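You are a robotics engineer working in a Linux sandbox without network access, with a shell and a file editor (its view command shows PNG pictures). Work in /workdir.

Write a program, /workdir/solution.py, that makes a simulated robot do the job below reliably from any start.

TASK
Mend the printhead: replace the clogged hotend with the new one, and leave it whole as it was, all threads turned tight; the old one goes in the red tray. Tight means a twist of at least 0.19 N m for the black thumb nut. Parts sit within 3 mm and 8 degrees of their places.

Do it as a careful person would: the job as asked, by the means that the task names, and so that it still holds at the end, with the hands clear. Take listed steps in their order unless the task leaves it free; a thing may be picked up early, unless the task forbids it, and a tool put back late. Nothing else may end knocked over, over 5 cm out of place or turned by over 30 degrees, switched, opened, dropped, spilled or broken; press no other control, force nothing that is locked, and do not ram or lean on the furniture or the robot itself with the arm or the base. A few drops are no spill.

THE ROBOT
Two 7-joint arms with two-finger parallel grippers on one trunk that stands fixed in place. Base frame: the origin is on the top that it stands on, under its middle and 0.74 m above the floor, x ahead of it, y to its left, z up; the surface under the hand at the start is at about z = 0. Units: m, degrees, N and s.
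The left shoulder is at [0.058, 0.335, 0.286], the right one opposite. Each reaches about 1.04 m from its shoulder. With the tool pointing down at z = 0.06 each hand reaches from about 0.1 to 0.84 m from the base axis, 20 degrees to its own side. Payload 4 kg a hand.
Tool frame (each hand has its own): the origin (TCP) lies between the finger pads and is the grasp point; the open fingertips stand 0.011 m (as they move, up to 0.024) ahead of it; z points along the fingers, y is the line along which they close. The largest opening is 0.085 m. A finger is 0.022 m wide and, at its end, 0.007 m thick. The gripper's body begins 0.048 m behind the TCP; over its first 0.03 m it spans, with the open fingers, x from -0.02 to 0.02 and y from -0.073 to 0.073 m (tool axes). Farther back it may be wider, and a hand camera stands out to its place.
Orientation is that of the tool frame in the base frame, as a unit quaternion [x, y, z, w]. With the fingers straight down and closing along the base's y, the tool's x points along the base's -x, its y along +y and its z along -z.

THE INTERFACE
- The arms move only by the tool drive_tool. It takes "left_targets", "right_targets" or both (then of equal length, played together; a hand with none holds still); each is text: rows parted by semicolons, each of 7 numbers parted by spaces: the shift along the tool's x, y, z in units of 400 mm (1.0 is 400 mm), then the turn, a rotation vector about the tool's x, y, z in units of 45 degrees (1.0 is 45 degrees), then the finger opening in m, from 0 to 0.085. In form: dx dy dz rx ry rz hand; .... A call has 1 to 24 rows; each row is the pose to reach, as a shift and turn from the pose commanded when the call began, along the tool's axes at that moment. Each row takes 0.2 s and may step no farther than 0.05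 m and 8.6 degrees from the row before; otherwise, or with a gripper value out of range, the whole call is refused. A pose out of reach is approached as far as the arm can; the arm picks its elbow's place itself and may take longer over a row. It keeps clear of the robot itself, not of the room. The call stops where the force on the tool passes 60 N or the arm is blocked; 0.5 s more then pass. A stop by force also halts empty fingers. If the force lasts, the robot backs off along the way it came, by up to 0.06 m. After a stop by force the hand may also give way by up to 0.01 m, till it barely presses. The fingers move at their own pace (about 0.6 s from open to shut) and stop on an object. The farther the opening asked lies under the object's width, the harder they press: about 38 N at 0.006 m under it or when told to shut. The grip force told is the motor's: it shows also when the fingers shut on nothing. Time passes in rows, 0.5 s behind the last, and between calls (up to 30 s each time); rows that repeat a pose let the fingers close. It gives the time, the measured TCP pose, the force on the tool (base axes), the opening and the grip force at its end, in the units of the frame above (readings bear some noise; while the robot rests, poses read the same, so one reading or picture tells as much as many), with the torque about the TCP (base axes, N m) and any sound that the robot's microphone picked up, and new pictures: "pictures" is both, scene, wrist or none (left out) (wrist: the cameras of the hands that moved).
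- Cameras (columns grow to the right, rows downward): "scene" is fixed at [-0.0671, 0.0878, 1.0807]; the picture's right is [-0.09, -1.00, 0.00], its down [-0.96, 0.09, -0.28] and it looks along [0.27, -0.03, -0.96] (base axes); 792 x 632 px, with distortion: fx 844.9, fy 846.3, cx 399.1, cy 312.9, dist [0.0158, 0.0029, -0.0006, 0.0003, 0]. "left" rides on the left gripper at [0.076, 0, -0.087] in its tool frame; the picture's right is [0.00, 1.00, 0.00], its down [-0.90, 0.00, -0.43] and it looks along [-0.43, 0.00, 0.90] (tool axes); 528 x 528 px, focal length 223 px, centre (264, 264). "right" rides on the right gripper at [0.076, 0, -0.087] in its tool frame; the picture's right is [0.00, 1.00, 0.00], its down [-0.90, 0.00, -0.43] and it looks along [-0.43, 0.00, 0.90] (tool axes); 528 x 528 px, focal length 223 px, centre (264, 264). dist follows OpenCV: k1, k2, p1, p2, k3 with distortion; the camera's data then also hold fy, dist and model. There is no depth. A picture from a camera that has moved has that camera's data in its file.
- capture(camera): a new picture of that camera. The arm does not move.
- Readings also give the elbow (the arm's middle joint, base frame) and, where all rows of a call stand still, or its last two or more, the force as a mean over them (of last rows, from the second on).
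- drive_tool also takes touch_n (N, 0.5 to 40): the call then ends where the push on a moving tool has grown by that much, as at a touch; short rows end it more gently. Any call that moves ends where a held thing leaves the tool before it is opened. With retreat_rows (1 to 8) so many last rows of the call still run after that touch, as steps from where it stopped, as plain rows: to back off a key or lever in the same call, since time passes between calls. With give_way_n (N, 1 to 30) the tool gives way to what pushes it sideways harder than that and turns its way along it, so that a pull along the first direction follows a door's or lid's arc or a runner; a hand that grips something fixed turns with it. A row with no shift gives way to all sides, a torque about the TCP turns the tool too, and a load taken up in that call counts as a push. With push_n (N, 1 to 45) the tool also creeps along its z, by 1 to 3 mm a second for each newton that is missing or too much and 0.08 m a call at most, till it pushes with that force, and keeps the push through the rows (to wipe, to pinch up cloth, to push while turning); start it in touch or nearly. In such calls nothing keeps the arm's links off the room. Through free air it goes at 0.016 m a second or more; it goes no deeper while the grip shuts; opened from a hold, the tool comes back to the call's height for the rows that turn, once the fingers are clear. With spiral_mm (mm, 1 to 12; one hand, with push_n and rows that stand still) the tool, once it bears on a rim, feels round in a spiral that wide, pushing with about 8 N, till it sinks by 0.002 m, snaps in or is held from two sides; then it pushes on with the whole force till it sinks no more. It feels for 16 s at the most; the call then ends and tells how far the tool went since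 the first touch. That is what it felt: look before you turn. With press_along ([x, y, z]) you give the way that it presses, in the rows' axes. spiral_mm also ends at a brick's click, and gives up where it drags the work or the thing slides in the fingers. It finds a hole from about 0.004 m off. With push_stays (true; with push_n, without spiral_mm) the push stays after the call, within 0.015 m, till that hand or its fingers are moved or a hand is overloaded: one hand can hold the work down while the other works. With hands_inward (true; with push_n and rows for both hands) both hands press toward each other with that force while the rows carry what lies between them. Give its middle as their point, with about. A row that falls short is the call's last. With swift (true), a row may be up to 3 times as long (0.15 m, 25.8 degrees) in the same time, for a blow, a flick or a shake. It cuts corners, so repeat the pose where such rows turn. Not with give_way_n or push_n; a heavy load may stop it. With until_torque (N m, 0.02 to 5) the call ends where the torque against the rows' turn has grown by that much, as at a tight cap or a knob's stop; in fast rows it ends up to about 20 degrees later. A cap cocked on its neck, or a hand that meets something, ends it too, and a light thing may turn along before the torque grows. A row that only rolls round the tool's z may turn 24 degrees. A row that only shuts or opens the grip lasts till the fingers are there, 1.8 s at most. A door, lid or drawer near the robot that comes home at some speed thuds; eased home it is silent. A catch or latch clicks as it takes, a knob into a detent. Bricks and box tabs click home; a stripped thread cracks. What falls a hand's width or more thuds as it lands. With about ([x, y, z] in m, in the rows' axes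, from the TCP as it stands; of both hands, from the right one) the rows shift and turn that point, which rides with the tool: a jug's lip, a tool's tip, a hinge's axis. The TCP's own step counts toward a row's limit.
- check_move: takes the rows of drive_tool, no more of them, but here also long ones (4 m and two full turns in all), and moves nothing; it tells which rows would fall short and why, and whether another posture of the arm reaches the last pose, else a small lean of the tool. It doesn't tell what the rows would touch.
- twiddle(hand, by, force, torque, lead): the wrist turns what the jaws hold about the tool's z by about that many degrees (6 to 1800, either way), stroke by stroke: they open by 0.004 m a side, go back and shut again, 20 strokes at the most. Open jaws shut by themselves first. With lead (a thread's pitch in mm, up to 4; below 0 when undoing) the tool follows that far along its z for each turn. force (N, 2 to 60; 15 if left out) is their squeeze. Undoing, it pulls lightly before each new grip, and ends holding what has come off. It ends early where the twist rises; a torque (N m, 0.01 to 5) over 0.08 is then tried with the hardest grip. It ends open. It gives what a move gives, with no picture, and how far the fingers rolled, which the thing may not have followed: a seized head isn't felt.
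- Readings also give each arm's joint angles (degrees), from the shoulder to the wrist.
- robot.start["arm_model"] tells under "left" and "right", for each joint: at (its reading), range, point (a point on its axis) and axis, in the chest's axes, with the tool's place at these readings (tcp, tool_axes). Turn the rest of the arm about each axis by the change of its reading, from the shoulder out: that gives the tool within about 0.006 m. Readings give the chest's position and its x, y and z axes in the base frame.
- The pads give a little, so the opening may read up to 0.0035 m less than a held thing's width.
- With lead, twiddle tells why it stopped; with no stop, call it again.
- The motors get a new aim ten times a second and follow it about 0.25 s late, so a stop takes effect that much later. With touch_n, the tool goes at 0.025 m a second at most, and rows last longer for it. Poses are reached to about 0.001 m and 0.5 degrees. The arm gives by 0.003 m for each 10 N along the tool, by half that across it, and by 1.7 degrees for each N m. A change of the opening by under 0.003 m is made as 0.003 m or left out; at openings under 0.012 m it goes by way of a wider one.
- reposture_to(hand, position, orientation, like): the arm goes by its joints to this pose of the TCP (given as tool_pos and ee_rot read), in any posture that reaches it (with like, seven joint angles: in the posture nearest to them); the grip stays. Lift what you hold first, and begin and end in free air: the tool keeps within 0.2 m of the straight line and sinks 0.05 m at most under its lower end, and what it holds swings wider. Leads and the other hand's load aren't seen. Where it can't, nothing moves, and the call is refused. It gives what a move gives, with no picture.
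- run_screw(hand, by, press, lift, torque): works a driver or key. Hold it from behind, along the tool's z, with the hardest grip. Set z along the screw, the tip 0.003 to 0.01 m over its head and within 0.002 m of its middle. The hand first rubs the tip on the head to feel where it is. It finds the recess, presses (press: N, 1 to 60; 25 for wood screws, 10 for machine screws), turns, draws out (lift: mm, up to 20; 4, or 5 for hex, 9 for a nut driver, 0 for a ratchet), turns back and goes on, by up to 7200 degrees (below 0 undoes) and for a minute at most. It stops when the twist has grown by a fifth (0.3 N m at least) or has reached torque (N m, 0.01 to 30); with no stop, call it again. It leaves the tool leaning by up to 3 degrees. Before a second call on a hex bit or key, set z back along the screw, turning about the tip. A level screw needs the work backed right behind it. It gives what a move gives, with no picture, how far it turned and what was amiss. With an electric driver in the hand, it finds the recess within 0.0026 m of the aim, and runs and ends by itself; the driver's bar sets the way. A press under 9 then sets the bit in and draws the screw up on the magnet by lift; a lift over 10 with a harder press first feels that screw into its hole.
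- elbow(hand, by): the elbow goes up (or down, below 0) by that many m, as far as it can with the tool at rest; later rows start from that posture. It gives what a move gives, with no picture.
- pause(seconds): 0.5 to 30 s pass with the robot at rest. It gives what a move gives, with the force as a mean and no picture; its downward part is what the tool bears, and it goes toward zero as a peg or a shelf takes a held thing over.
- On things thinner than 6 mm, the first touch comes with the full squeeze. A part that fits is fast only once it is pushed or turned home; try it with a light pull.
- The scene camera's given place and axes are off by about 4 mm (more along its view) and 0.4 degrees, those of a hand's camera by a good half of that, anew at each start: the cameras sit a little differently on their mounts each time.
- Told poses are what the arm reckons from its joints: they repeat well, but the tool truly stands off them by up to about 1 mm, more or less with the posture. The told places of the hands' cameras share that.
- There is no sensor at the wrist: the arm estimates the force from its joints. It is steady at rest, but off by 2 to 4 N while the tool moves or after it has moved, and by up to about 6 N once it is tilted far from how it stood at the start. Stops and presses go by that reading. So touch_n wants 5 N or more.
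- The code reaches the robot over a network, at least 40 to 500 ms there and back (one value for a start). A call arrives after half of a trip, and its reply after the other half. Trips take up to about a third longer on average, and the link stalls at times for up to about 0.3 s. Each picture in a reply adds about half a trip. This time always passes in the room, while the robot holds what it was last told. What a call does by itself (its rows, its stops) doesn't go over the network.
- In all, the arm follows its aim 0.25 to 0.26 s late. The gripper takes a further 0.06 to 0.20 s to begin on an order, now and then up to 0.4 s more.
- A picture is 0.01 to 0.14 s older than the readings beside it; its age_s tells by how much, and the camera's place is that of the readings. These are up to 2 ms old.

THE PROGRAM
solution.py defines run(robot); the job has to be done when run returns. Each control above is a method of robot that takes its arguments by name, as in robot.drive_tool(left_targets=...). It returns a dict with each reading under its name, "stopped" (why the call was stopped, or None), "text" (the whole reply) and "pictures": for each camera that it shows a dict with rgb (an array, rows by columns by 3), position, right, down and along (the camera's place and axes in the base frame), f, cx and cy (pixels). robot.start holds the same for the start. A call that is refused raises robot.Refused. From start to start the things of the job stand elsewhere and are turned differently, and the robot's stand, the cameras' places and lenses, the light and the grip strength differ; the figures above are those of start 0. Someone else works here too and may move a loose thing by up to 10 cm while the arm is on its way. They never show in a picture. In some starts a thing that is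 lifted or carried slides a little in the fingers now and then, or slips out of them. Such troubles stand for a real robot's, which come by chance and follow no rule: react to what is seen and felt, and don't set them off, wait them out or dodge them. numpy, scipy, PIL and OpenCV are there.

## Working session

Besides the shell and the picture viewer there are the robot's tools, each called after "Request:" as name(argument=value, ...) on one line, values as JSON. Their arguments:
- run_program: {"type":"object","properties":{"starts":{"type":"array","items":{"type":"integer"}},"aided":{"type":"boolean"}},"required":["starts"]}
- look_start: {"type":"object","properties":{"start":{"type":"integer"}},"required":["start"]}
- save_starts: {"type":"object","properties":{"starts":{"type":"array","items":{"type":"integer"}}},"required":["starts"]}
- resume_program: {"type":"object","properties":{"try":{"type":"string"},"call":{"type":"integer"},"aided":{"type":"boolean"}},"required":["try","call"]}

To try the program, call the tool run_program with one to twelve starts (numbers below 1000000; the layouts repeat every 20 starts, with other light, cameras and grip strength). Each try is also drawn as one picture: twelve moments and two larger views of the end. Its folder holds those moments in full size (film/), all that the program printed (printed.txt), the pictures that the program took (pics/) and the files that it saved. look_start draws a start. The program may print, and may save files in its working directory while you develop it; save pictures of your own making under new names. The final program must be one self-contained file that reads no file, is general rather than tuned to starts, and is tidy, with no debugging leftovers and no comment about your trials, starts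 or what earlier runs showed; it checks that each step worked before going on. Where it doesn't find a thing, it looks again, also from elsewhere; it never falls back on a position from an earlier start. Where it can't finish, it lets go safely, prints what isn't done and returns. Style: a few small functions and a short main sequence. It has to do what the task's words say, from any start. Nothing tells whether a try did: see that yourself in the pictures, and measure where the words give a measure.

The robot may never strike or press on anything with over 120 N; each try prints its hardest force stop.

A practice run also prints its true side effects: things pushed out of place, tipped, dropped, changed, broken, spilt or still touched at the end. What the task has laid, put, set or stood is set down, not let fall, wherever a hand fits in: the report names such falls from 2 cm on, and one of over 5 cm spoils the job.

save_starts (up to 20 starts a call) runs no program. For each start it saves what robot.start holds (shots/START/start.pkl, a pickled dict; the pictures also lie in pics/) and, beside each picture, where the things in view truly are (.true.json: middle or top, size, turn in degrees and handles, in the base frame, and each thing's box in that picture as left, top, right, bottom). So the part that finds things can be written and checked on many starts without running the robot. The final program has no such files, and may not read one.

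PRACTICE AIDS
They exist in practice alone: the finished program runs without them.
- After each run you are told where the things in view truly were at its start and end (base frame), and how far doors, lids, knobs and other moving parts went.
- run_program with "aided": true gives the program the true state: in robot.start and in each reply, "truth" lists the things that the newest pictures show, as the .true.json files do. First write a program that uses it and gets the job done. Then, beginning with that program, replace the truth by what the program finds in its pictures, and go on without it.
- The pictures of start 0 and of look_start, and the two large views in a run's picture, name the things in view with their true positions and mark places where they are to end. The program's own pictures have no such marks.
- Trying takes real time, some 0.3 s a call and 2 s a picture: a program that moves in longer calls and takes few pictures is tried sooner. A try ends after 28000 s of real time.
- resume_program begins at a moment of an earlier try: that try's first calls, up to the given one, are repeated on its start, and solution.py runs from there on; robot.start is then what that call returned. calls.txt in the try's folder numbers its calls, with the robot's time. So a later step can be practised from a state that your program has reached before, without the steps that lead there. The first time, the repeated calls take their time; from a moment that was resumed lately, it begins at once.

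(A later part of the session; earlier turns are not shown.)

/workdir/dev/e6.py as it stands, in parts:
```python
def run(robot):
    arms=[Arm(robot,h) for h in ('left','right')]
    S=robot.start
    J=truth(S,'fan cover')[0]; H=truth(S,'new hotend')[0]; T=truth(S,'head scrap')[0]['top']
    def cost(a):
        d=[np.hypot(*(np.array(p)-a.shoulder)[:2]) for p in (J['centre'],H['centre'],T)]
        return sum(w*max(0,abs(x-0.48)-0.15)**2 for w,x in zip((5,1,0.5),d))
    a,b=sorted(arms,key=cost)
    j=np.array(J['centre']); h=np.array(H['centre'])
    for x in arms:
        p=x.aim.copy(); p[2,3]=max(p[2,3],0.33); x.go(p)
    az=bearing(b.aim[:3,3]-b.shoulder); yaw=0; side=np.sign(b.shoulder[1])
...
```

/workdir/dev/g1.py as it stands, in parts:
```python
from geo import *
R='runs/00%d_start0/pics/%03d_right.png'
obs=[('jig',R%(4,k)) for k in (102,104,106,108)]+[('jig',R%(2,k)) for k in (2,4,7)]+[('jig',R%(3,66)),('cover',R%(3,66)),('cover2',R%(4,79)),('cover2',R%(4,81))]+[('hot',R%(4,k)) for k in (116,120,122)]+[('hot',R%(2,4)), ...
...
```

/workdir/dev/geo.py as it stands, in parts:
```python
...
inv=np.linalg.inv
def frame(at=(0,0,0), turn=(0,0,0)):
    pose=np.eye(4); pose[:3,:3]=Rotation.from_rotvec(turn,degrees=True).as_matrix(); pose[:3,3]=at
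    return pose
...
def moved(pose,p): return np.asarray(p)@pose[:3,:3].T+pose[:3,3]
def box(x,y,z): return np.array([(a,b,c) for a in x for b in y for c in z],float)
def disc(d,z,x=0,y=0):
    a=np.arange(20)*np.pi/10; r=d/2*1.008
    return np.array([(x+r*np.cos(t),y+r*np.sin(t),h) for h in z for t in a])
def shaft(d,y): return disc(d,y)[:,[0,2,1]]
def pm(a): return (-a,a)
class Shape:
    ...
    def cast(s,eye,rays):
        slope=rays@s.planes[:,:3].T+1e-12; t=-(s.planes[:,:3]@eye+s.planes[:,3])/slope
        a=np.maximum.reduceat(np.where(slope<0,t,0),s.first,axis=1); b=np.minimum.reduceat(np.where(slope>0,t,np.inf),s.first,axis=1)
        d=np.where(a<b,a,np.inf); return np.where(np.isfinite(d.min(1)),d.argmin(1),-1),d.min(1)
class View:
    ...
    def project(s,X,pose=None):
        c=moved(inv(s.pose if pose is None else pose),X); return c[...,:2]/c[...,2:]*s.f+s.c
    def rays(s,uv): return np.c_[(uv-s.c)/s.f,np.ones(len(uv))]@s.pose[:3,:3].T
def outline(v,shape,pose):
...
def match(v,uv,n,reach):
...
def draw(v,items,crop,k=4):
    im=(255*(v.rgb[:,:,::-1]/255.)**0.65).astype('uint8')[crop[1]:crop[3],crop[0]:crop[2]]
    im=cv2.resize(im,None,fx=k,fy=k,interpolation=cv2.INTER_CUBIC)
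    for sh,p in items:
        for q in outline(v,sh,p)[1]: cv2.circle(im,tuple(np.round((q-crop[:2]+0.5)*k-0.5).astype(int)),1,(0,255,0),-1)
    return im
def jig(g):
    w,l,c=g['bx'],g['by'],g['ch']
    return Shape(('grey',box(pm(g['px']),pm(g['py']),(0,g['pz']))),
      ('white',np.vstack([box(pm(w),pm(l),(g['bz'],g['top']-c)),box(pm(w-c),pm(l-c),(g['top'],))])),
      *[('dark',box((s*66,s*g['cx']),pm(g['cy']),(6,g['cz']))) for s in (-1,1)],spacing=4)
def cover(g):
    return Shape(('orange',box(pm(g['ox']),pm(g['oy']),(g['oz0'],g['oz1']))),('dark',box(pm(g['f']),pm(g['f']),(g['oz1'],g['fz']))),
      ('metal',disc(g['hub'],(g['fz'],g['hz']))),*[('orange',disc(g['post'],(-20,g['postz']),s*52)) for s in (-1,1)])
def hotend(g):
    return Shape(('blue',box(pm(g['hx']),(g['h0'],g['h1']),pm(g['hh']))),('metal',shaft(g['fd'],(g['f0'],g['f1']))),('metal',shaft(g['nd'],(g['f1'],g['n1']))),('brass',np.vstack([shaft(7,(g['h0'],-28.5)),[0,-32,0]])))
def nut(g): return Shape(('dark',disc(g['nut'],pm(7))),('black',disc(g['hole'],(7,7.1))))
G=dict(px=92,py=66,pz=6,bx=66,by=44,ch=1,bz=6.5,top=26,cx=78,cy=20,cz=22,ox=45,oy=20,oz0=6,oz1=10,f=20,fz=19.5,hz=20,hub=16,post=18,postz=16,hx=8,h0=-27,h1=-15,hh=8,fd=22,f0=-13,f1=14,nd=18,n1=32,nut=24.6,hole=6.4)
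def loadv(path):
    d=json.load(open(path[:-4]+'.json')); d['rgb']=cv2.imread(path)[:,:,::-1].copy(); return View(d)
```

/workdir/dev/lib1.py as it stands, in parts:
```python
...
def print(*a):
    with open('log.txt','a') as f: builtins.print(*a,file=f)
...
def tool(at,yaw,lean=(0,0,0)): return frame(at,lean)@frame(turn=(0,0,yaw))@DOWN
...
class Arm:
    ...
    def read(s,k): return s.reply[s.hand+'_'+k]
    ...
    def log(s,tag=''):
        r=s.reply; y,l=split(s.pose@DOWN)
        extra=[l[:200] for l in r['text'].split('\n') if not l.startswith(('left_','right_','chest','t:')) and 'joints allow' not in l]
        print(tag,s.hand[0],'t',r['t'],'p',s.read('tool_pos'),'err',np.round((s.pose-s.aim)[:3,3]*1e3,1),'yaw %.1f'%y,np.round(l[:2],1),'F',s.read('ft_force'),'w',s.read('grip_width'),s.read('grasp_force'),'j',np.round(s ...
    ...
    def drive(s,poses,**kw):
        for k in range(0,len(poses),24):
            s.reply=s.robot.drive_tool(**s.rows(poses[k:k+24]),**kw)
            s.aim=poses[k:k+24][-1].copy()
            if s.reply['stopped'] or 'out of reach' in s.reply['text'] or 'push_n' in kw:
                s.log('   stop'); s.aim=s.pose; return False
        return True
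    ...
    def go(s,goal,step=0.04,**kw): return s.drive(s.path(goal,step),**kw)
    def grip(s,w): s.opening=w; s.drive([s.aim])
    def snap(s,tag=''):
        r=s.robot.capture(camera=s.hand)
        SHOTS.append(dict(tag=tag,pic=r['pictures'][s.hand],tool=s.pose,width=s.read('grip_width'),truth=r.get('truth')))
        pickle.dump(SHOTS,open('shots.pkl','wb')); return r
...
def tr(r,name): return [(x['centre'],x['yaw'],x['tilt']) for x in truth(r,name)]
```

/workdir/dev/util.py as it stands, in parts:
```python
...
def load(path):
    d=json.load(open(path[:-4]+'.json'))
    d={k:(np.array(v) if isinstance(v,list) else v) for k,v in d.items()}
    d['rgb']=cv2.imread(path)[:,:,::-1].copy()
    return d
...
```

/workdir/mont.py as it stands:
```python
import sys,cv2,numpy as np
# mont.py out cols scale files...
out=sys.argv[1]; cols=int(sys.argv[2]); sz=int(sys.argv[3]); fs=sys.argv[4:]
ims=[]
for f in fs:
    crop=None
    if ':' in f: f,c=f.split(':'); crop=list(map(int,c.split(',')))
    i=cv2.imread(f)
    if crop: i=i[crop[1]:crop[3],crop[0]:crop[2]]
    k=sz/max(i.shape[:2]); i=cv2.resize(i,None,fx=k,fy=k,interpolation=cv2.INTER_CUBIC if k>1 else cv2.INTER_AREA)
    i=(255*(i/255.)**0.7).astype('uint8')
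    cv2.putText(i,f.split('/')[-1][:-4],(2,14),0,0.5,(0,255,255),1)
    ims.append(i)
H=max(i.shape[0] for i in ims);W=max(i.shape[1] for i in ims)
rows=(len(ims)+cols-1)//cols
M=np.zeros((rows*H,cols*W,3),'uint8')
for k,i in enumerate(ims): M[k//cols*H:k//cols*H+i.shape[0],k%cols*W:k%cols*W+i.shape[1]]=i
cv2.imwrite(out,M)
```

View /workdir/v/a.png

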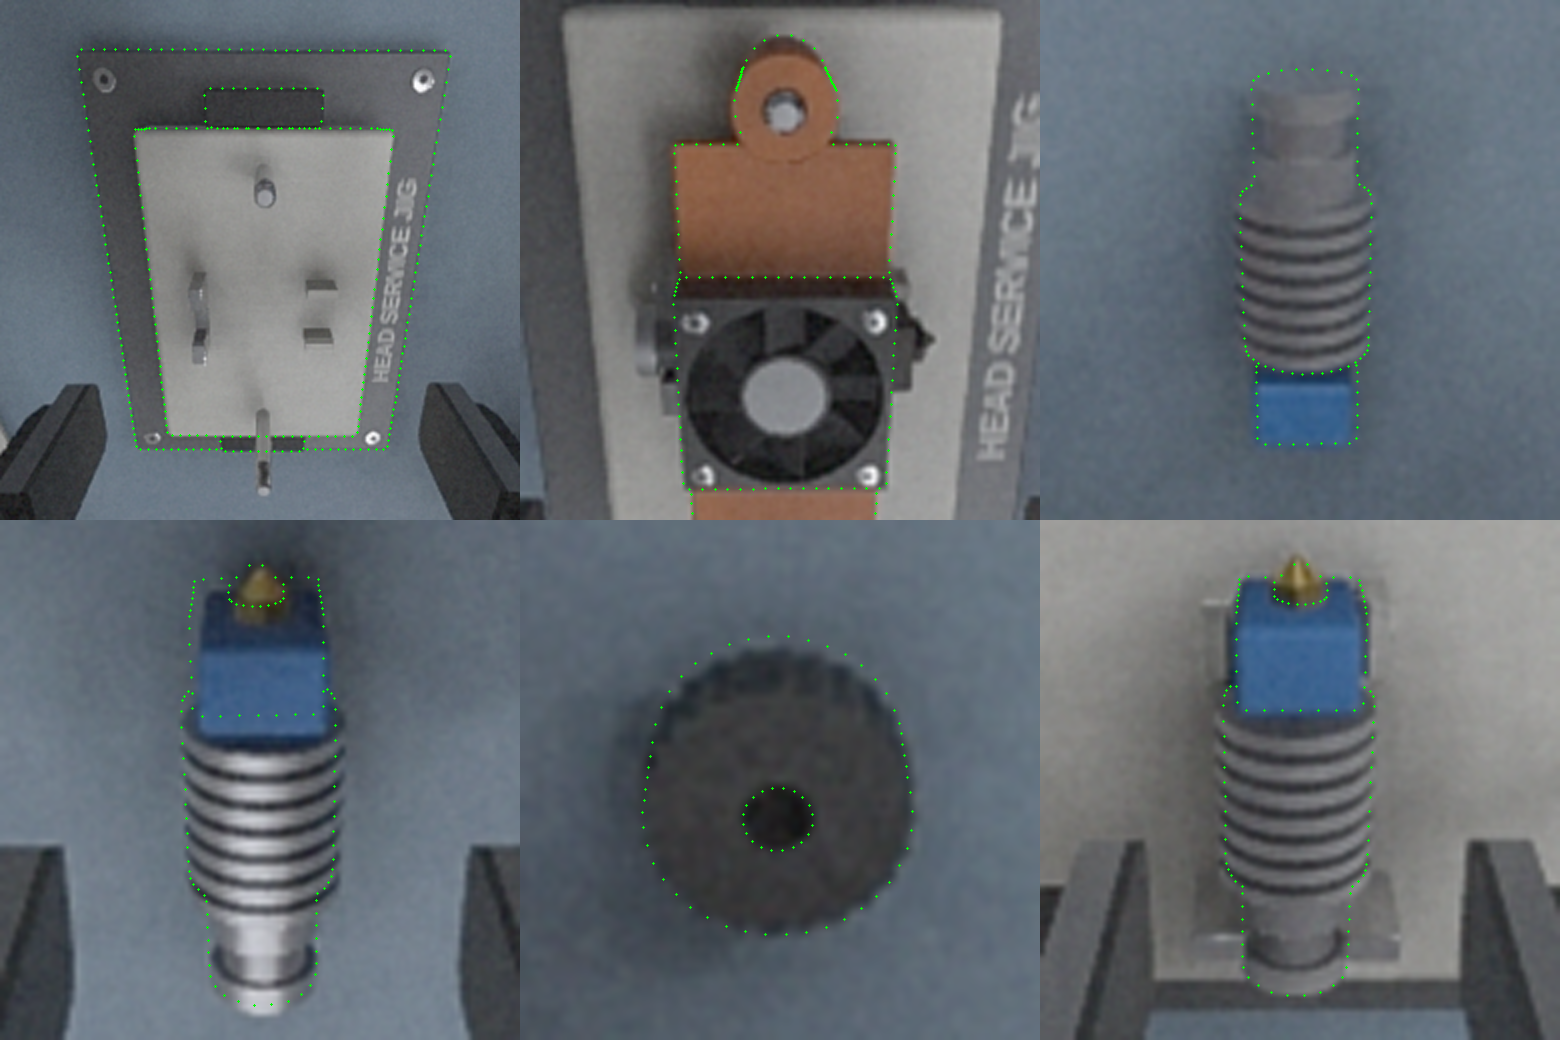

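```bash
cd /workdir; python3 mont.py v/b.png 3 440 shots/12/pics/000_scene.png:295,275,375,355 shots/13/pics/000_scene.png:435,430,515,510 $(ls runs/006_start0/pics/287_right.png):224,265,304,345
python3 - <<'E'
s=open('dev/geo.py').read()
s=s.replace("def nut(g): return Shape(('dark',disc(g['nut'],pm(7)))","def nut(g): return Shape(('dark',disc(g['nut'],(g['nz'],7)))").replace("hole=6.4)","hole=6.4,nz=-3)")
s=s.replace("px=92,py=66,pz=6,bx=66,by=44,ch=1,bz=6.5","px=90,py=65,pz=8,bx=65,by=43,ch=0.3,bz=8").replace("(6,g['cz'])","(8,g['cz'])").replace("nd=18","nd=16").replace("h1=-15","h1=-14").replace("f0=-13","f0=-12").replace("hz=20,","hz=20.2,")
s=s.replace("('white',np.vstack([box(pm(w),pm(l),(g['bz'],g['top']-c)),box(pm(w-c),pm(l-c),(g['top'],))]))","('white',box(pm(w),pm(l),(g['bz'],g['top'])))").replace("disc(g['hub'],(g['fz'],g['hz']))","disc(g['hub'],(g['fz'],g['fz']+.1))")
open('dev/geo.py','w').write(s)
E
cat > dev/g2.py <<'E'
from geo import *
from scipy.spatial import cKDTree
R='runs/00%d_start0/pics/%03d_right.png'
o=[('jig',R%(4,k)) for k in (102,104,106,108)]+[('jig',R%(2,k)) for k in (2,4,7)]+[('jig',R%(3,66)),('jig',R%(6,287)),('cover',R%(3,66)),('cover2',R%(4,79)),('cover2',R%(4,81))]+[('hot',R%(4,k)) for k in (116,120,122)]+[('hot',R%(2,4)),('hot',R%(2,11)),('nut',R%(3,63)),('nut',R%(4,116)),('nut',R%(4,120))]+[(n,R%(5,k)) for k in (178,180) for n in ('hot2','jig')]
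obs=[(n,0,loadv(p)) for n,p in o]
P0={'jig':frame((.23,.2,0),(0,0,-90)),'cover':frame((.23,.2,.046),(0,0,-90)),'cover2':frame((.366,-.081,.02),(0,0,-90)),'hot':frame((.254,.028,.011),(0,0,58)),'nut':frame((.168,-.031,.007)),'hot2':frame((.229,.2,.037),(0,0,-90))}
SS=[1,6,15,17,19,4,9,13]
for c,s in enumerate(SS):
    S=pickle.load(open(f'runs/007_start{s}/shots.pkl','rb')); T={t['name']:t for t in S[0]['truth']}
    P0[f'jig_{s}']=frame(T['fan cover']['centre'][:2]+[0],(0,0,T['fan cover']['yaw'])); P0[f'hot_{s}']=frame(T['new hotend']['centre'],(0,0,T['new hotend']['yaw']))
    for k in (1,2,3): obs.append((f'jig_{s}',c+1,View(S[k]['pic'],S[k]['tool'])))
    for k in (4,5): obs.append((f'hot_{s}',c+1,View(S[k]['pic'],S[k]['tool'])))
mk={n:{'jig':jig,'cov':cover,'hot':hotend,'nut':nut}[n[:3]] for n in P0}
names=list(P0); keys=[k for k in G if k not in('ch','hz')]; NC=54
x=np.zeros(NC+3*len(names)+1); g=dict(G)
def pose(x,n): i=NC+3*names.index(n); return frame((x[i]/1e3,x[i+1]/1e3,x[-1]/1e3))@P0[n]@frame(turn=(0,0,x[i+2]))
def cam(x,c): return frame(x[6*c:6*c+3]/1e3,x[6*c+3:6*c+6])
for reach in (6,5,4,3,2,2,1.5,1.5):
    S={f:f(g) for f in set(mk.values())}; A=[];b=[]
    dS={k:{f:f({**g,k:g[k]+0.01}).edges for f in S} for k in keys}
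    for n,c,v in obs:
        v.pose=v.told@cam(x,c); P=pose(x,n)
        e,uv,nn=outline(v,S[mk[n]],P)
        if len(e)==0: continue
        off,st=match(v,uv,nn,reach); w=(st>0.1)/np.sqrt(1+(off/(reach/3))**2)
        J=np.zeros((len(x)+len(keys),len(e))); i0=NC+3*names.index(n)
        for i in [*range(6*c,6*c+6),i0,i0+1,i0+2,len(x)-1]:
            y=x.copy(); y[i]+=0.01; J[i]=((v.project(moved(pose(y,n),e[:,:3]),v.told@cam(y,c))-uv)*nn).sum(1)/0.01
        for m,k in enumerate(keys):
            E=dS[k][mk[n]]; d,j=cKDTree(E[:,:3]).query(e[:,:3]); J[len(x)+m]=(d<5e-5)*((v.project(moved(P,E[j,:3]))-uv)*nn).sum(1)/0.01
        A.append(J.T*w[:,None]); b.append(off*w)
    A=np.vstack(A);b=np.concatenate(b); pr=np.r_[([0.7]*3+[5]*3)*9,[0.5]*(len(x)-NC-1),30,[0.5 if reach<5 else 20]*len(keys)]; cur=np.r_[x,[g[k]-G[k] for k in keys]]
    d=np.linalg.lstsq(np.vstack([A,np.diag(pr)]),np.r_[b,-pr*cur],rcond=None)[0]
    x+=d[:len(x)]
    for k,q in zip(keys,d[len(x):]): g[k]+=q
print(np.sqrt((b**2).mean()))
np.set_printoptions(suppress=True,precision=2)
for c in range(1,9):
    v=[v for n,cc,v in obs if cc==c][0]; m=inv(v.tool)@v.told@cam(x,c); i=NC+3*names.index(f'jig_{SS[c-1]}')
    print(SS[c-1],x[6*c:6*c+6],m[:3,3]*1e3,'jig',x[i:i+3],'hot',x[i+3:i+6])
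print(x[:6],{n:x[NC+3*i:NC+3+3*i] for i,n in enumerate(names[:6])}); print({k:round(float(v),1) for k,v in g.items()})
E
python3 dev/g2.py
```

```text
0.25831410652271014
1 [-0.02  1.45 -0.93 -0.12  0.04  0.02] [ 74.27   0.72 -89.27] jig [ 1.14  0.74 -0.1 ] hot [ 0.97 -0.02 -0.33]
6 [-2.26 -0.1   3.28 -0.25 -0.    0.06] [ 74.38  -1.17 -84.66] jig [0.94 1.67 0.  ] hot [-0.3   2.8   1.03]
15 [-0.69  1.29 -3.62  0.03  0.12  0.07] [ 75.28  -0.75 -90.93] jig [-0.16 -0.43 -0.1 ] hot [-0.19 -0.76  0.21]
17 [-1.57  1.49 -1.94 -0.06 -0.04  0.02] [ 74.09  -0.79 -89.82] jig [ 0.77  0.31 -0.25] hot [ 0.37  0.92 -0.47]
19 [-3.   -0.6   2.5  -0.19 -0.19  0.01] [ 76.35  -4.3  -84.78] jig [-0.95 -1.92 -0.27] hot [-0.41  0.79  1.87]
4 [ 0.05  1.78  4.19 -0.05 -0.01 -0.02] [ 72.13   0.15 -83.93] jig [ 1.29  0.13 -0.01] hot [ 1.76  0.59 -0.13]
9 [-2.15 -0.35  1.99  0.17 -0.12 -0.04] [ 76.42  -1.57 -85.15] jig [-1.67  1.15  0.14] hot [ 0.53  0.31 -5.05]
13 [-1.25 -0.61  0.91  0.    0.06  0.06] [ 75.44  -1.72 -85.88] jig [ 0.07 -0.88 -0.39] hot [ 0.82 -0.75 -0.23]
[-0.89 -1.08  2.22  0.09  0.12  0.09] {'jig': array([-0.78, -0.8 , -0.07]), 'cover': array([-0.94, -1.02, -0.21]), 'cover2': array([-1.05, -0.66, -0.37]), 'hot': array([-0.75, -0.64,  0.09]), 'nut': array([ 2.29, -0.13, -0.33]), 'hot2': array([-1.23, -1.09,  0.34])}
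{'px': 90.2, 'py': 65.1, 'pz': 7.3, 'bx': 65.6, 'by': 43.6, 'ch': 0.3, 'bz': 7.0, 'top': 24.9, 'cx': 77.8, 'cy': 19.6, 'cz': 21.7, 'ox': 44.3, 'oy': 19.7, 'oz0': 6.2, 'oz1': 8.5, 'f': 20.0, 'fz': 19.7, 'hz': 20.2, 'hub': 15.6, 'post': 17.3, 'postz': 16.6, 'hx': 7.6, 'h0': -26.0, 'h1': -14.2, 'hh': 10.0, 'fd': 21.2, 'f0': -11.3, 'f1': 13.4, 'nd': 15.5, 'n1': 32.0, 'nut': 24.4, 'hole': 6.0, 'nz': -2.9}
```

View /workdir/v/b.png

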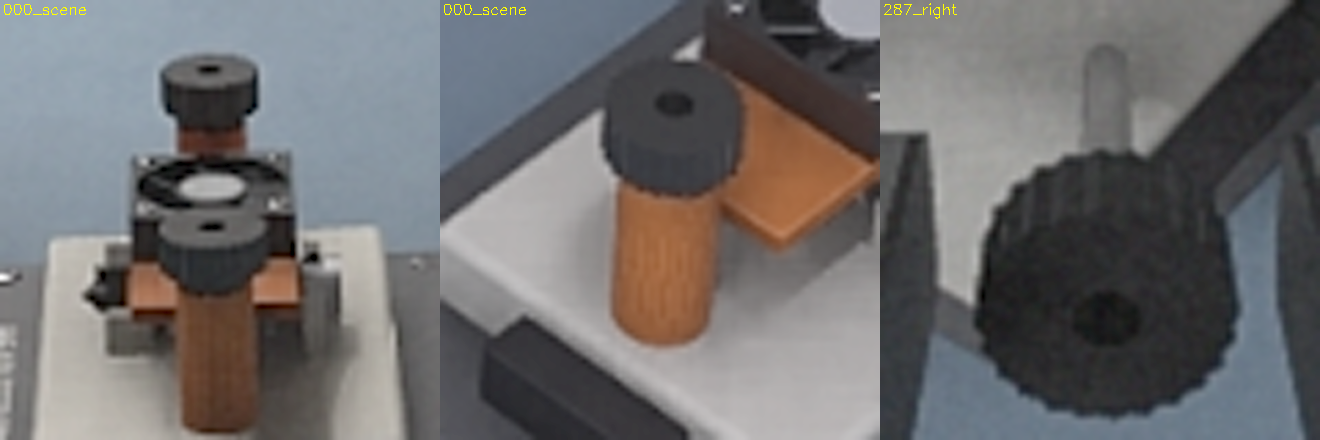

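```bash
cd /workdir; cat > dev/e7.py <<'E'
def run(robot):
    robot.start['arm_model']={'right':{'point':[[0.06,-0.33,0]],'axis':[[0,0,1]]*7,'tool_axes':[[0,0,-1]]*3}}
    a=Arm(robot,'right'); N='black thumb nut'
    def nuts(): return tr(a.reply,N)
    a.opening=0.045; a.go(tool([0.23,0.2,0.15],60))
    for yaw in (12,-108,-228,-108):
        p=tool([0.23,0.2,0.14],yaw)
        a.reply=robot.reposture_to(hand='right',position=list(p[:3,3]),orientation=list(Rotation.from_matrix(p[:3,:3]).as_quat()),like=[72,42,0,77,0,61,180-72+yaw]); a.aim=p; a.log('repost'); a.snap('cal')
    a.opening=0.085
    for yaw in (-90,-180,0):
        a.go(tool([0.366,-0.08,0.10],yaw)); a.snap('toppled')
    a.opening=0.04; P=[0.161,0.04]; S=np.array([0.23,0.148,0])
    a.go(tool(P+[0.10],10)); a.go(tool(P+[0.05],10)); a.snap('nut'); a.go(tool(P+[0.0245],10),0.005); a.grip(0.018); a.go(tool(P+[0.11],10))
    for dx,dy,lean in [(0,0,0),(1,0,0),(-1,0,0),(2,0,0),(-2,0,0),(0,1.5,0),(0,-1.5,0),(0,2.5,0),(3,0,0),(0,0,4),(0,0,8),(0,0,-12)]:
        def at(z,turn=0): return frame(S+[dx/1e3,dy/1e3,z],(0,0,turn))@tool([0,0,0],10)@frame(turn=(0,lean,0))@frame([0,0,-0.0245])
        a.go(at(0.078)); a.snap('held'); a.go(at(0.064),0.001,touch_n=5); z=a.pose[2,3]-0.0245; n0=nuts()
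        p=a.aim; a.drive([p@frame(turn=(0,0,k*20)) for k in range(1,12)],push_n=4); z1=a.pose[2,3]-0.0245; n1=nuts(); F=a.read('ft_force')
        q=a.aim; ok=a.go(frame([0,0,0.005])@q,0.001,touch_n=10)
        print('RES',dx,dy,lean,'z %.4f %.4f pull %.4f'%(z,z1,a.pose[2,3]-0.0245),'free' if ok else 'held',F,a.read('ft_force'),[n for n in n0+n1 if n[0][2]>0.03])
        a.go(q); a.drive([frame([0,0,k*0.0001])@q@frame(turn=(0,0,-k*20)) for k in range(1,14)])
        if not a.go(frame([0,0,0.008])@a.aim,0.001,touch_n=12): print('STUCK'); break
E
cat dev/lib1.py dev/e7.py > solution.py
```

```text
(no output)
```

Request:
resume_program(try="005_start0", call=204, aided=true)

```text
start 0: the program ran to its end; ended at 1037 s after 117 calls; force stops 0; side effects: none; picture: runs/008_start0/film.png
truly, at the start (base frame, m): new hotend middle [0.254, 0.028, 0.011], turned 58.0 degrees; fan cover middle [0.23, 0.2, 0.046], turned -90.0 degrees; black thumb nut middle [0.23, 0.252, 0.069], turned -90.0 degrees; black thumb nut middle [0.23, 0.148, 0.069], turned -90.0 degrees; clogged hotend middle [0.229, 0.2, 0.037], turned -90.0 degrees; head scrap top [0.24, -0.15, 0.004], turned -90.0 degrees; leaflet middle [0.468, 0.251, 0.133], turned -79.0 degrees; magnifying glass middle [0.58, 0.72, 0.009], turned -75.0 degrees; red tray middle [0.24, -0.15, 0.014], turned -90.0 degrees
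truly, at the end (base frame, m): new hotend middle [0.229, 0.2, 0.037], turned -90.0 degrees; fan cover middle [0.366, -0.08, 0.017], turned -90.0 degrees; black thumb nut middle [0.171, -0.03, 0.007], turned -90.0 degrees; black thumb nut middle [0.374, 0.175, 0.013], turned 108.0 degrees; clogged hotend middle [0.253, -0.141, 0.015], turned -90.0 degrees; head scrap top [0.24, -0.15, 0.004], turned -90.0 degrees; leaflet middle [0.468, 0.251, 0.133], turned -79.0 degrees; red tray middle [0.24, -0.15, 0.014], turned -90.0 degrees; magnifying glass middle [0.58, 0.72, 0.009], turned -75.0 degrees
```

```bash
cd /workdir; d=$(ls -d runs/* | tail -1); grep -E "RES|repost|STUCK" $d/log.txt | cut -c1-220
```

```text
repost r t 731.5 p [0.2298, 0.1998, 0.1401] err [-0.2 -0.2  0.1] yaw 11.9 [-0.1 -0.1] F [-1.9, 0.9, 1.2] w 0.0456 0.0 j [ 73  42   2  77  -1  62 121] []
repost r t 738.8 p [0.23, 0.1999, 0.1404] err [ 0.  -0.1  0.4] yaw -108.2 [-0. -0.] F [-0.9, 0.4, -0.2] w 0.0456 0.0 j [72 42 -1 77  1 62 -1] []
repost r t 745.9 p [0.2301, 0.1999, 0.1404] err [ 0.1 -0.1  0.4] yaw 132.2 [0.  0.1] F [-2.6, 0.7, 0.8] w 0.0456 0.1 j [  72   42    1   77   -1   61 -119] []
repost r t 753.1 p [0.2298, 0.2002, 0.1398] err [-0.2  0.2 -0.2] yaw -107.8 [0. 0.] F [-2.2, 1.6, 1.6] w 0.0456 0.1 j [71 42 -2 77  2 62 -2] []
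RES 0 0 0 z 0.0683 0.0677 pull 0.0677 free [-3.3, -2.2, 5.5] [-2.8, 1.8, -4.7] [([0.23, 0.148, 0.075], 92.0, 0), ([0.23, 0.148, 0.074], -128.0, 0)]
RES 1 0 0 z 0.0692 0.0670 pull 0.0670 held [-7.3, 1.7, 2.9] [-2.2, 0.8, 0.8] [([0.232, 0.147, 0.076], 91.0, 0), ([0.23, 0.148, 0.074], -133.0, 0)]
RES -1 0 0 z 0.0676 0.0671 pull 0.0671 held [0.2, 3.6, 2.6] [0.0, 2.9, 0.7] [([0.23, 0.148, 0.075], 87.0, 0), ([0.23, 0.148, 0.074], -133.0, 0)]
RES 2 0 0 z 0.0677 0.0672 pull 0.0672 held [-6.2, 4.8, 1.9] [-1.2, 3.0, 1.3] [([0.23, 0.148, 0.075], 86.0, 0), ([0.23, 0.148, 0.074], -134.0, 0)]
RES -2 0 0 z 0.0689 0.0673 pull 0.0673 held [1.7, 3.7, 2.7] [-0.1, 1.9, 2.3] [([0.227, 0.148, 0.076], 86.0, 1), ([0.23, 0.148, 0.075], -134.0, 0)]
RES 0 1.5 0 z 0.0675 0.0671 pull 0.0671 free [2.2, -1.4, 1.9] [2.7, 1.7, -7.8] [([0.23, 0.148, 0.075], 87.0, 0), ([0.23, 0.148, 0.074], -134.0, 0)]
RES 0 -1.5 0 z 0.0678 0.0672 pull 0.0672 free [-0.7, 2.7, 2.8] [0.2, 5.9, -6.3] [([0.23, 0.148, 0.075], 87.0, 0), ([0.23, 0.148, 0.074], -134.0, 0)]
RES 0 2.5 0 z 0.0677 0.0670 pull 0.0670 free [-2.7, -3.5, 3.0] [-2.6, -0.3, -9.4] [([0.23, 0.148, 0.075], 88.0, 0), ([0.23, 0.148, 0.074], -133.0, 0)]
RES 3 0 0 z 0.0689 0.0689 pull 0.0730 free [-1.9, 1.5, 0.1] [-1.7, 1.3, -0.2] [([0.234, 0.149, 0.076], 86.0, 0), ([0.234, 0.148, 0.076], -134.0, 0)]
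RES 0 0 4 z 0.0681 0.0658 pull 0.0658 held [-1.4, 0.4, 2.2] [-0.8, 1.1, -0.4] [([0.23, 0.148, 0.075], 86.0, 0), ([0.23, 0.148, 0.074], -135.0, 0)]
RES 0 0 8 z 0.0780 0.0461 pull 0.0514 free [-0.7, -0.7, 2.0] [-1.2, 0.1, 0.9] []
RES 0 0 -12 z 0.0638 0.0507 pull 0.0559 free [-1.0, 1.2, 3.7] [-0.5, 0.9, 3.2] []
```

```bash
cd /workdir; d=runs/008_start0; grep -A4 "RES 0 0 4" $d/log.txt | cut -c1-250; python3 - <<'E'
import pickle,cv2,numpy as np
S=pickle.load(open('runs/008_start0/shots.pkl','rb'))
ims=[]
for k,c in ((4,(184,170,344,330)),(5,(184,170,344,330)),(6,(184,170,344,330)),(8,(214,260,314,360)),(17,(214,260,314,360)),(19,(104,200,424,520))):
    i=S[k]['pic']['rgb'][c[1]:c[3],c[0]:c[2],::-1]; ims.append(cv2.resize((255*(i/255.)**0.65).astype('uint8'),(320,320),interpolation=cv2.INTER_CUBIC))
cv2.imwrite('v/a.png',np.hstack(ims))
E
tail -32 $d/calls.txt | head -16 | tr '\n' ';'
```

```text
RES 0 0 4 z 0.0681 0.0658 pull 0.0658 held [-1.4, 0.4, 2.2] [-0.8, 1.1, -0.4] [([0.23, 0.148, 0.075], 86.0, 0), ([0.23, 0.148, 0.074], -135.0, 0)]
   stop r t 997.5 p [0.2347, 0.1492, 0.1025] err [ 1.3  0.6 14.2] yaw 9.9 [-2.   8.5] F [-1.7, 1.3, 0.3] w 0.018 0.0 j [ 33  66 -74  82  54  78  82] ['stopped in row 1 (right hand): the held thing left the tool; the commanded pose is now the measured
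   stop r t 1003.9 p [0.2297, 0.1481, 0.0706] err [ -5.   -1.1 -31.9] yaw 150.0 [-1.8  8.3] F [-0.7, -0.7, 2.0] w 0.018 0.0 j [  57   46  -15   86    5   54 -101] []
RES 0 0 8 z 0.0780 0.0461 pull 0.0514 free [-0.7, -0.7, 2.0] [-1.2, 0.1, 0.9] []
   stop r t 1026.6 p [0.2279, 0.1474, 0.0752] err [  2.9   0.3 -12.8] yaw 149.6 [  2.  -11.7] F [-1.0, 1.2, 3.7] w 0.018 0.0 j [  58   44  -31   98   45   48 -143] []
290 953.2 s drive_tool;291 953.4 s capture;292 956.6 s drive_tool;293 963.1 s drive_tool;294 965.0 s drive_tool;295 965.9 s drive_tool;296 970.6 s drive_tool;297 972.9 s drive_tool;298 974.9 s drive_tool;299 975.1 s capture;300 978.0 s drive_tool;301 984.5 s drive_tool;302 986.8 s drive_tool;303 987.7 s drive_tool;304 992.4 s drive_tool;305 994.7 s drive_tool;
```

View /workdir/v/a.png

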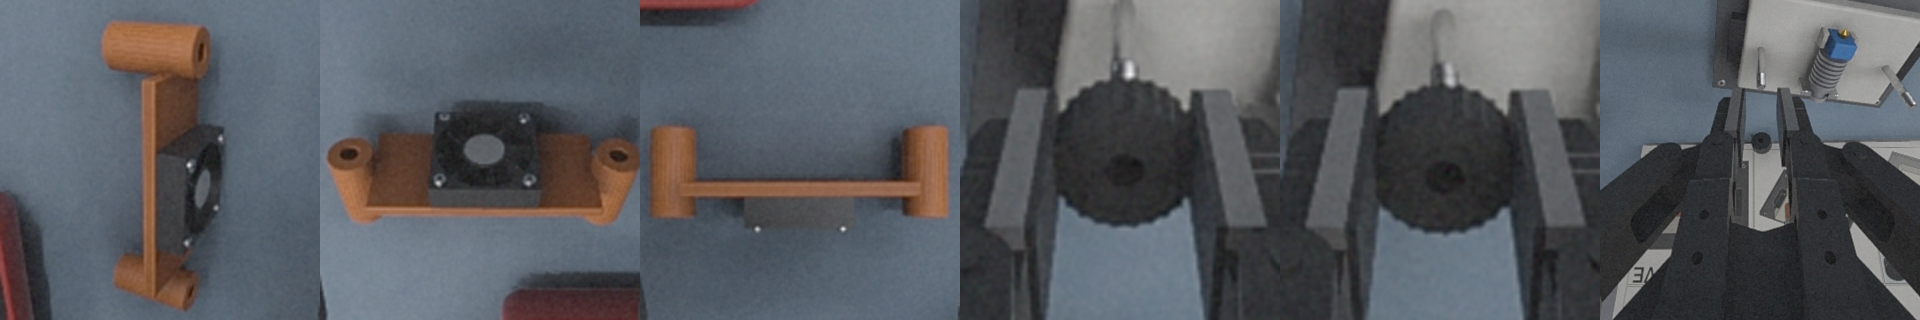

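```bash
cd /workdir; cat > dev/g3.py <<'E'
from geo import *
from collections import defaultdict
g={**G,'px': 90.2, 'py': 65.1, 'pz': 7.3, 'bx': 65.6, 'by': 43.6, 'bz': 7.0, 'top': 24.9, 'cx': 77.8, 'cy': 19.6, 'cz': 21.7, 'ox': 44.3, 'oy': 19.7, 'oz0': 6.2, 'oz1': 8.5, 'f': 20.0, 'fz': 19.7, 'hub': 15.6, 'post': 17.3, 'postz': 16.6, 'hx': 7.6, 'h0': -26.0, 'h1': -14.2, 'hh': 10.0, 'fd': 21.2, 'f0': -11.3, 'f1': 13.4, 'nd': 15.5, 'n1': 32.0, 'nut': 24.4, 'hole': 6.0, 'nz': -2.9}
def gripper(w):
    h=w/2; tip=np.sqrt(57.15**2-(h-5.2)**2)-33.15
    pad=box(pm(11),(h,h+7.5),(tip-38,tip))
    link=np.vstack([box(pm(11),(h+7,h+13),[tip-15]),box(pm(14),(h,h+24),[tip-43]),box(pm(20),(5,73),(-72,-95))])
    return Shape(*[('hand',p*[1,s,1]) for p in (pad,link) for s in (-1,1)],('hand',disc(86,(-140,-62))),('hand',box(pm(18),pm(20),(-70,-48))))
def feats(v):
    l=np.log(cv2.GaussianBlur(v.rgb.astype('f4'),(0,0),1.0)+8); f=np.dstack([l.mean(2),l[...,2]-l[...,0],l[...,1]-(l[...,0]+l[...,2])/2])
    s=cv2.resize(f,None,fx=1/8,fy=1/8,interpolation=cv2.INTER_AREA).reshape(-1,3); t=np.median(s[s[:,1]>np.percentile(s[:,1],95)-0.1],axis=0)
    return f-t,t
st=defaultdict(list); T=[]; ims=[]
tray=Shape(('red',box(pm(58),pm(58),(0,28))))
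np.set_printoptions(suppress=True,precision=2)
for s in [1,6,15,17,19,4,9,13]:
    S=pickle.load(open(f'runs/007_start{s}/shots.pkl','rb'))
    for k in (0,1,2,3,4,5,8):
        v=View(S[k]['pic'],S[k]['tool']); f,t=feats(v); T.append(t)
        items=[(gripper(S[k]['width']*1e3),S[k]['tool'])]
        for x in S[0]['truth']:
            if 'centre' not in x: continue
            P=frame(x['centre'],(0,0,x['yaw']))
            if x['name']=='fan cover': items+=[(cover(g),P),(jig(g),P@frame([0,0,-.046]))]
            if x['name']=='black thumb nut': items.append((Shape(('nut',disc(24,(-3,7))),('black',disc(6,(7,7.1)))),P))
            if x['name']=='new hotend' and k<8: items.append((hotend(g),P))
            if x['name']=='clogged hotend': items.append((Shape(('brown',box(pm(8),(-26,-14),pm(10))),('x',shaft(22,(-12,32)))),P))
            if x['name']=='red tray': items.append((tray,P))
            if x['name']=='leaflet': items.append((Shape(('paper',np.vstack([box(pm(210),pm(96),[0]),box(pm(210),[45],[265])]))),P))
        uv=np.mgrid[0:528:2,0:528:2][::-1].reshape(2,-1).T; R=v.rays(uv); lab=np.full(len(uv),'',dtype='U8'); D=np.full(len(uv),np.inf)
        X=v.pose[:3,3]-R*(v.pose[2,3]/R[:,2:]); lab[(R[:,2]<0)&(np.linalg.norm(X[:,:2]-items[2][1][:2,3],axis=1)<0.14)&(X[:,0]>0.17)]='table'
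        for sh,P in items:
            i,d=sh.cast(moved(inv(P),v.pose[:3,3]),R@P[:3,:3]); m=d<D; lab[m]=sh.colours[i[m]]; D[m]=d[m]
        lab=lab.reshape(264,264)
        for c in np.unique(lab):
            m=cv2.erode((lab==c).astype('u1'),np.ones((3,3)))>0
            if m.sum()>3: q=f[::2,::2][m]; st[c].append(q[np.random.randint(len(q),size=200)])
        if (s,k) in ((13,0),(13,8)): ims.append(draw(v,items,(0,0,528,528),1))
    if s==13:
        v=View(S[6]['pic'],S[6]['tool']); ims.append(draw(v,[(gripper(22),v.tool)],(0,0,528,528),1))
    print(s,np.array(T[-7:]).min(0),np.array(T[-7:]).max(0))
for c,q in st.items():
    q=np.vstack(q); print('%-7s'%c,*np.percentile(q,[2,16,50,84,98],axis=0).T)
cv2.imwrite('v/a.png',np.hstack(ims))
E
python3 dev/g3.py
```

```text
1 [4.35 0.26 0.  ] [4.65 0.27 0.  ]
6 [4.46 0.22 0.  ] [4.86 0.23 0.01]
15 [ 4.44  0.17 -0.01] [ 4.7   0.19 -0.01]
17 [ 4.3   0.3  -0.02] [ 4.45  0.32 -0.02]
19 [4.19 0.28 0.03] [4.47 0.29 0.03]
4 [4.23 0.3  0.01] [4.66 0.31 0.01]
9 [ 4.31  0.25 -0.01] [ 4.57  0.28 -0.01]
13 [ 4.6   0.29 -0.  ] [4.75 0.31 0.  ]
        [-0.96 -0.28 -0.01  0.19  0.43] [-0.38 -0.2  -0.    0.02  0.04] [-0.06 -0.01 -0.    0.01  0.02]
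blue    [-1.03 -0.67 -0.31 -0.15  0.03] [0.02 0.6  0.74 0.83 0.9 ] [-0.06 -0.01  0.02  0.05  0.07]
brown   [-1.33 -0.93 -0.72 -0.55 -0.01] [-1.01 -0.44 -0.37 -0.33 -0.31] [-0.1  -0.05 -0.02 -0.01  0.01]
dark    [-1.59 -1.34 -0.98 -0.6   0.08] [-0.67 -0.3  -0.26 -0.23 -0.19] [-0.09 -0.04 -0.02 -0.01  0.02]
grey    [-1.13 -0.71 -0.31  0.03  0.37] [-0.29 -0.26 -0.24 -0.22 -0.07] [-0.04 -0.03 -0.02 -0.01  0.  ]
hand    [-1.58 -1.33 -1.07 -0.27  0.43] [-0.36 -0.29 -0.23 -0.16  0.02] [-0.07 -0.03 -0.01  0.01  0.03]
metal   [-0.85 -0.46 -0.05  0.38  0.68] [-0.26 -0.24 -0.23 -0.17  0.07] [-0.05 -0.03 -0.02 -0.01 -0.  ]
nut     [-1.27 -1.05 -0.71 -0.33 -0.03] [-0.83 -0.32 -0.27 -0.25 -0.15] [-0.1  -0.04 -0.02 -0.01  0.01]
orange  [-1.12 -0.8  -0.46 -0.21  0.  ] [-1.43 -1.32 -1.18 -1.   -0.44] [-0.13 -0.1  -0.07 -0.05 -0.01]
paper   [-1.08 -0.36  0.3   0.49  0.65] [-0.39 -0.33 -0.32 -0.28 -0.02] [-0.06 -0.01 -0.    0.    0.02]
red     [-1.11 -0.78 -0.59 -0.34 -0.  ] [-1.47 -1.4  -1.29 -1.06 -0.02] [-0.54 -0.51 -0.47 -0.38 -0.01]
table   [-0.55 -0.2   0.02  0.16  0.38] [-0.07 -0.02 -0.    0.01  0.03] [-0.02 -0.01  0.    0.01  0.02]
white   [-0.87 -0.34  0.27  0.44  0.6 ] [-0.53 -0.35 -0.33 -0.32 -0.27] [-0.05 -0.01  0.    0.01  0.01]
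black   [-2.02 -1.49 -1.13 -0.62 -0.39] [-0.32 -0.28 -0.26 -0.25 -0.18] [-0.05 -0.02 -0.01  0.01  0.05]
x       [-1.26 -1.   -0.51  0.04  0.57] [-0.87 -0.38 -0.28 -0.25 -0.23] [-0.1  -0.06 -0.03 -0.01  0.01]
brass   [-1.04 -0.82 -0.57 -0.17 -0.  ] [-1.12 -0.95 -0.51  0.3   0.79] [-0.07 -0.03  0.03  0.17  0.23]
```

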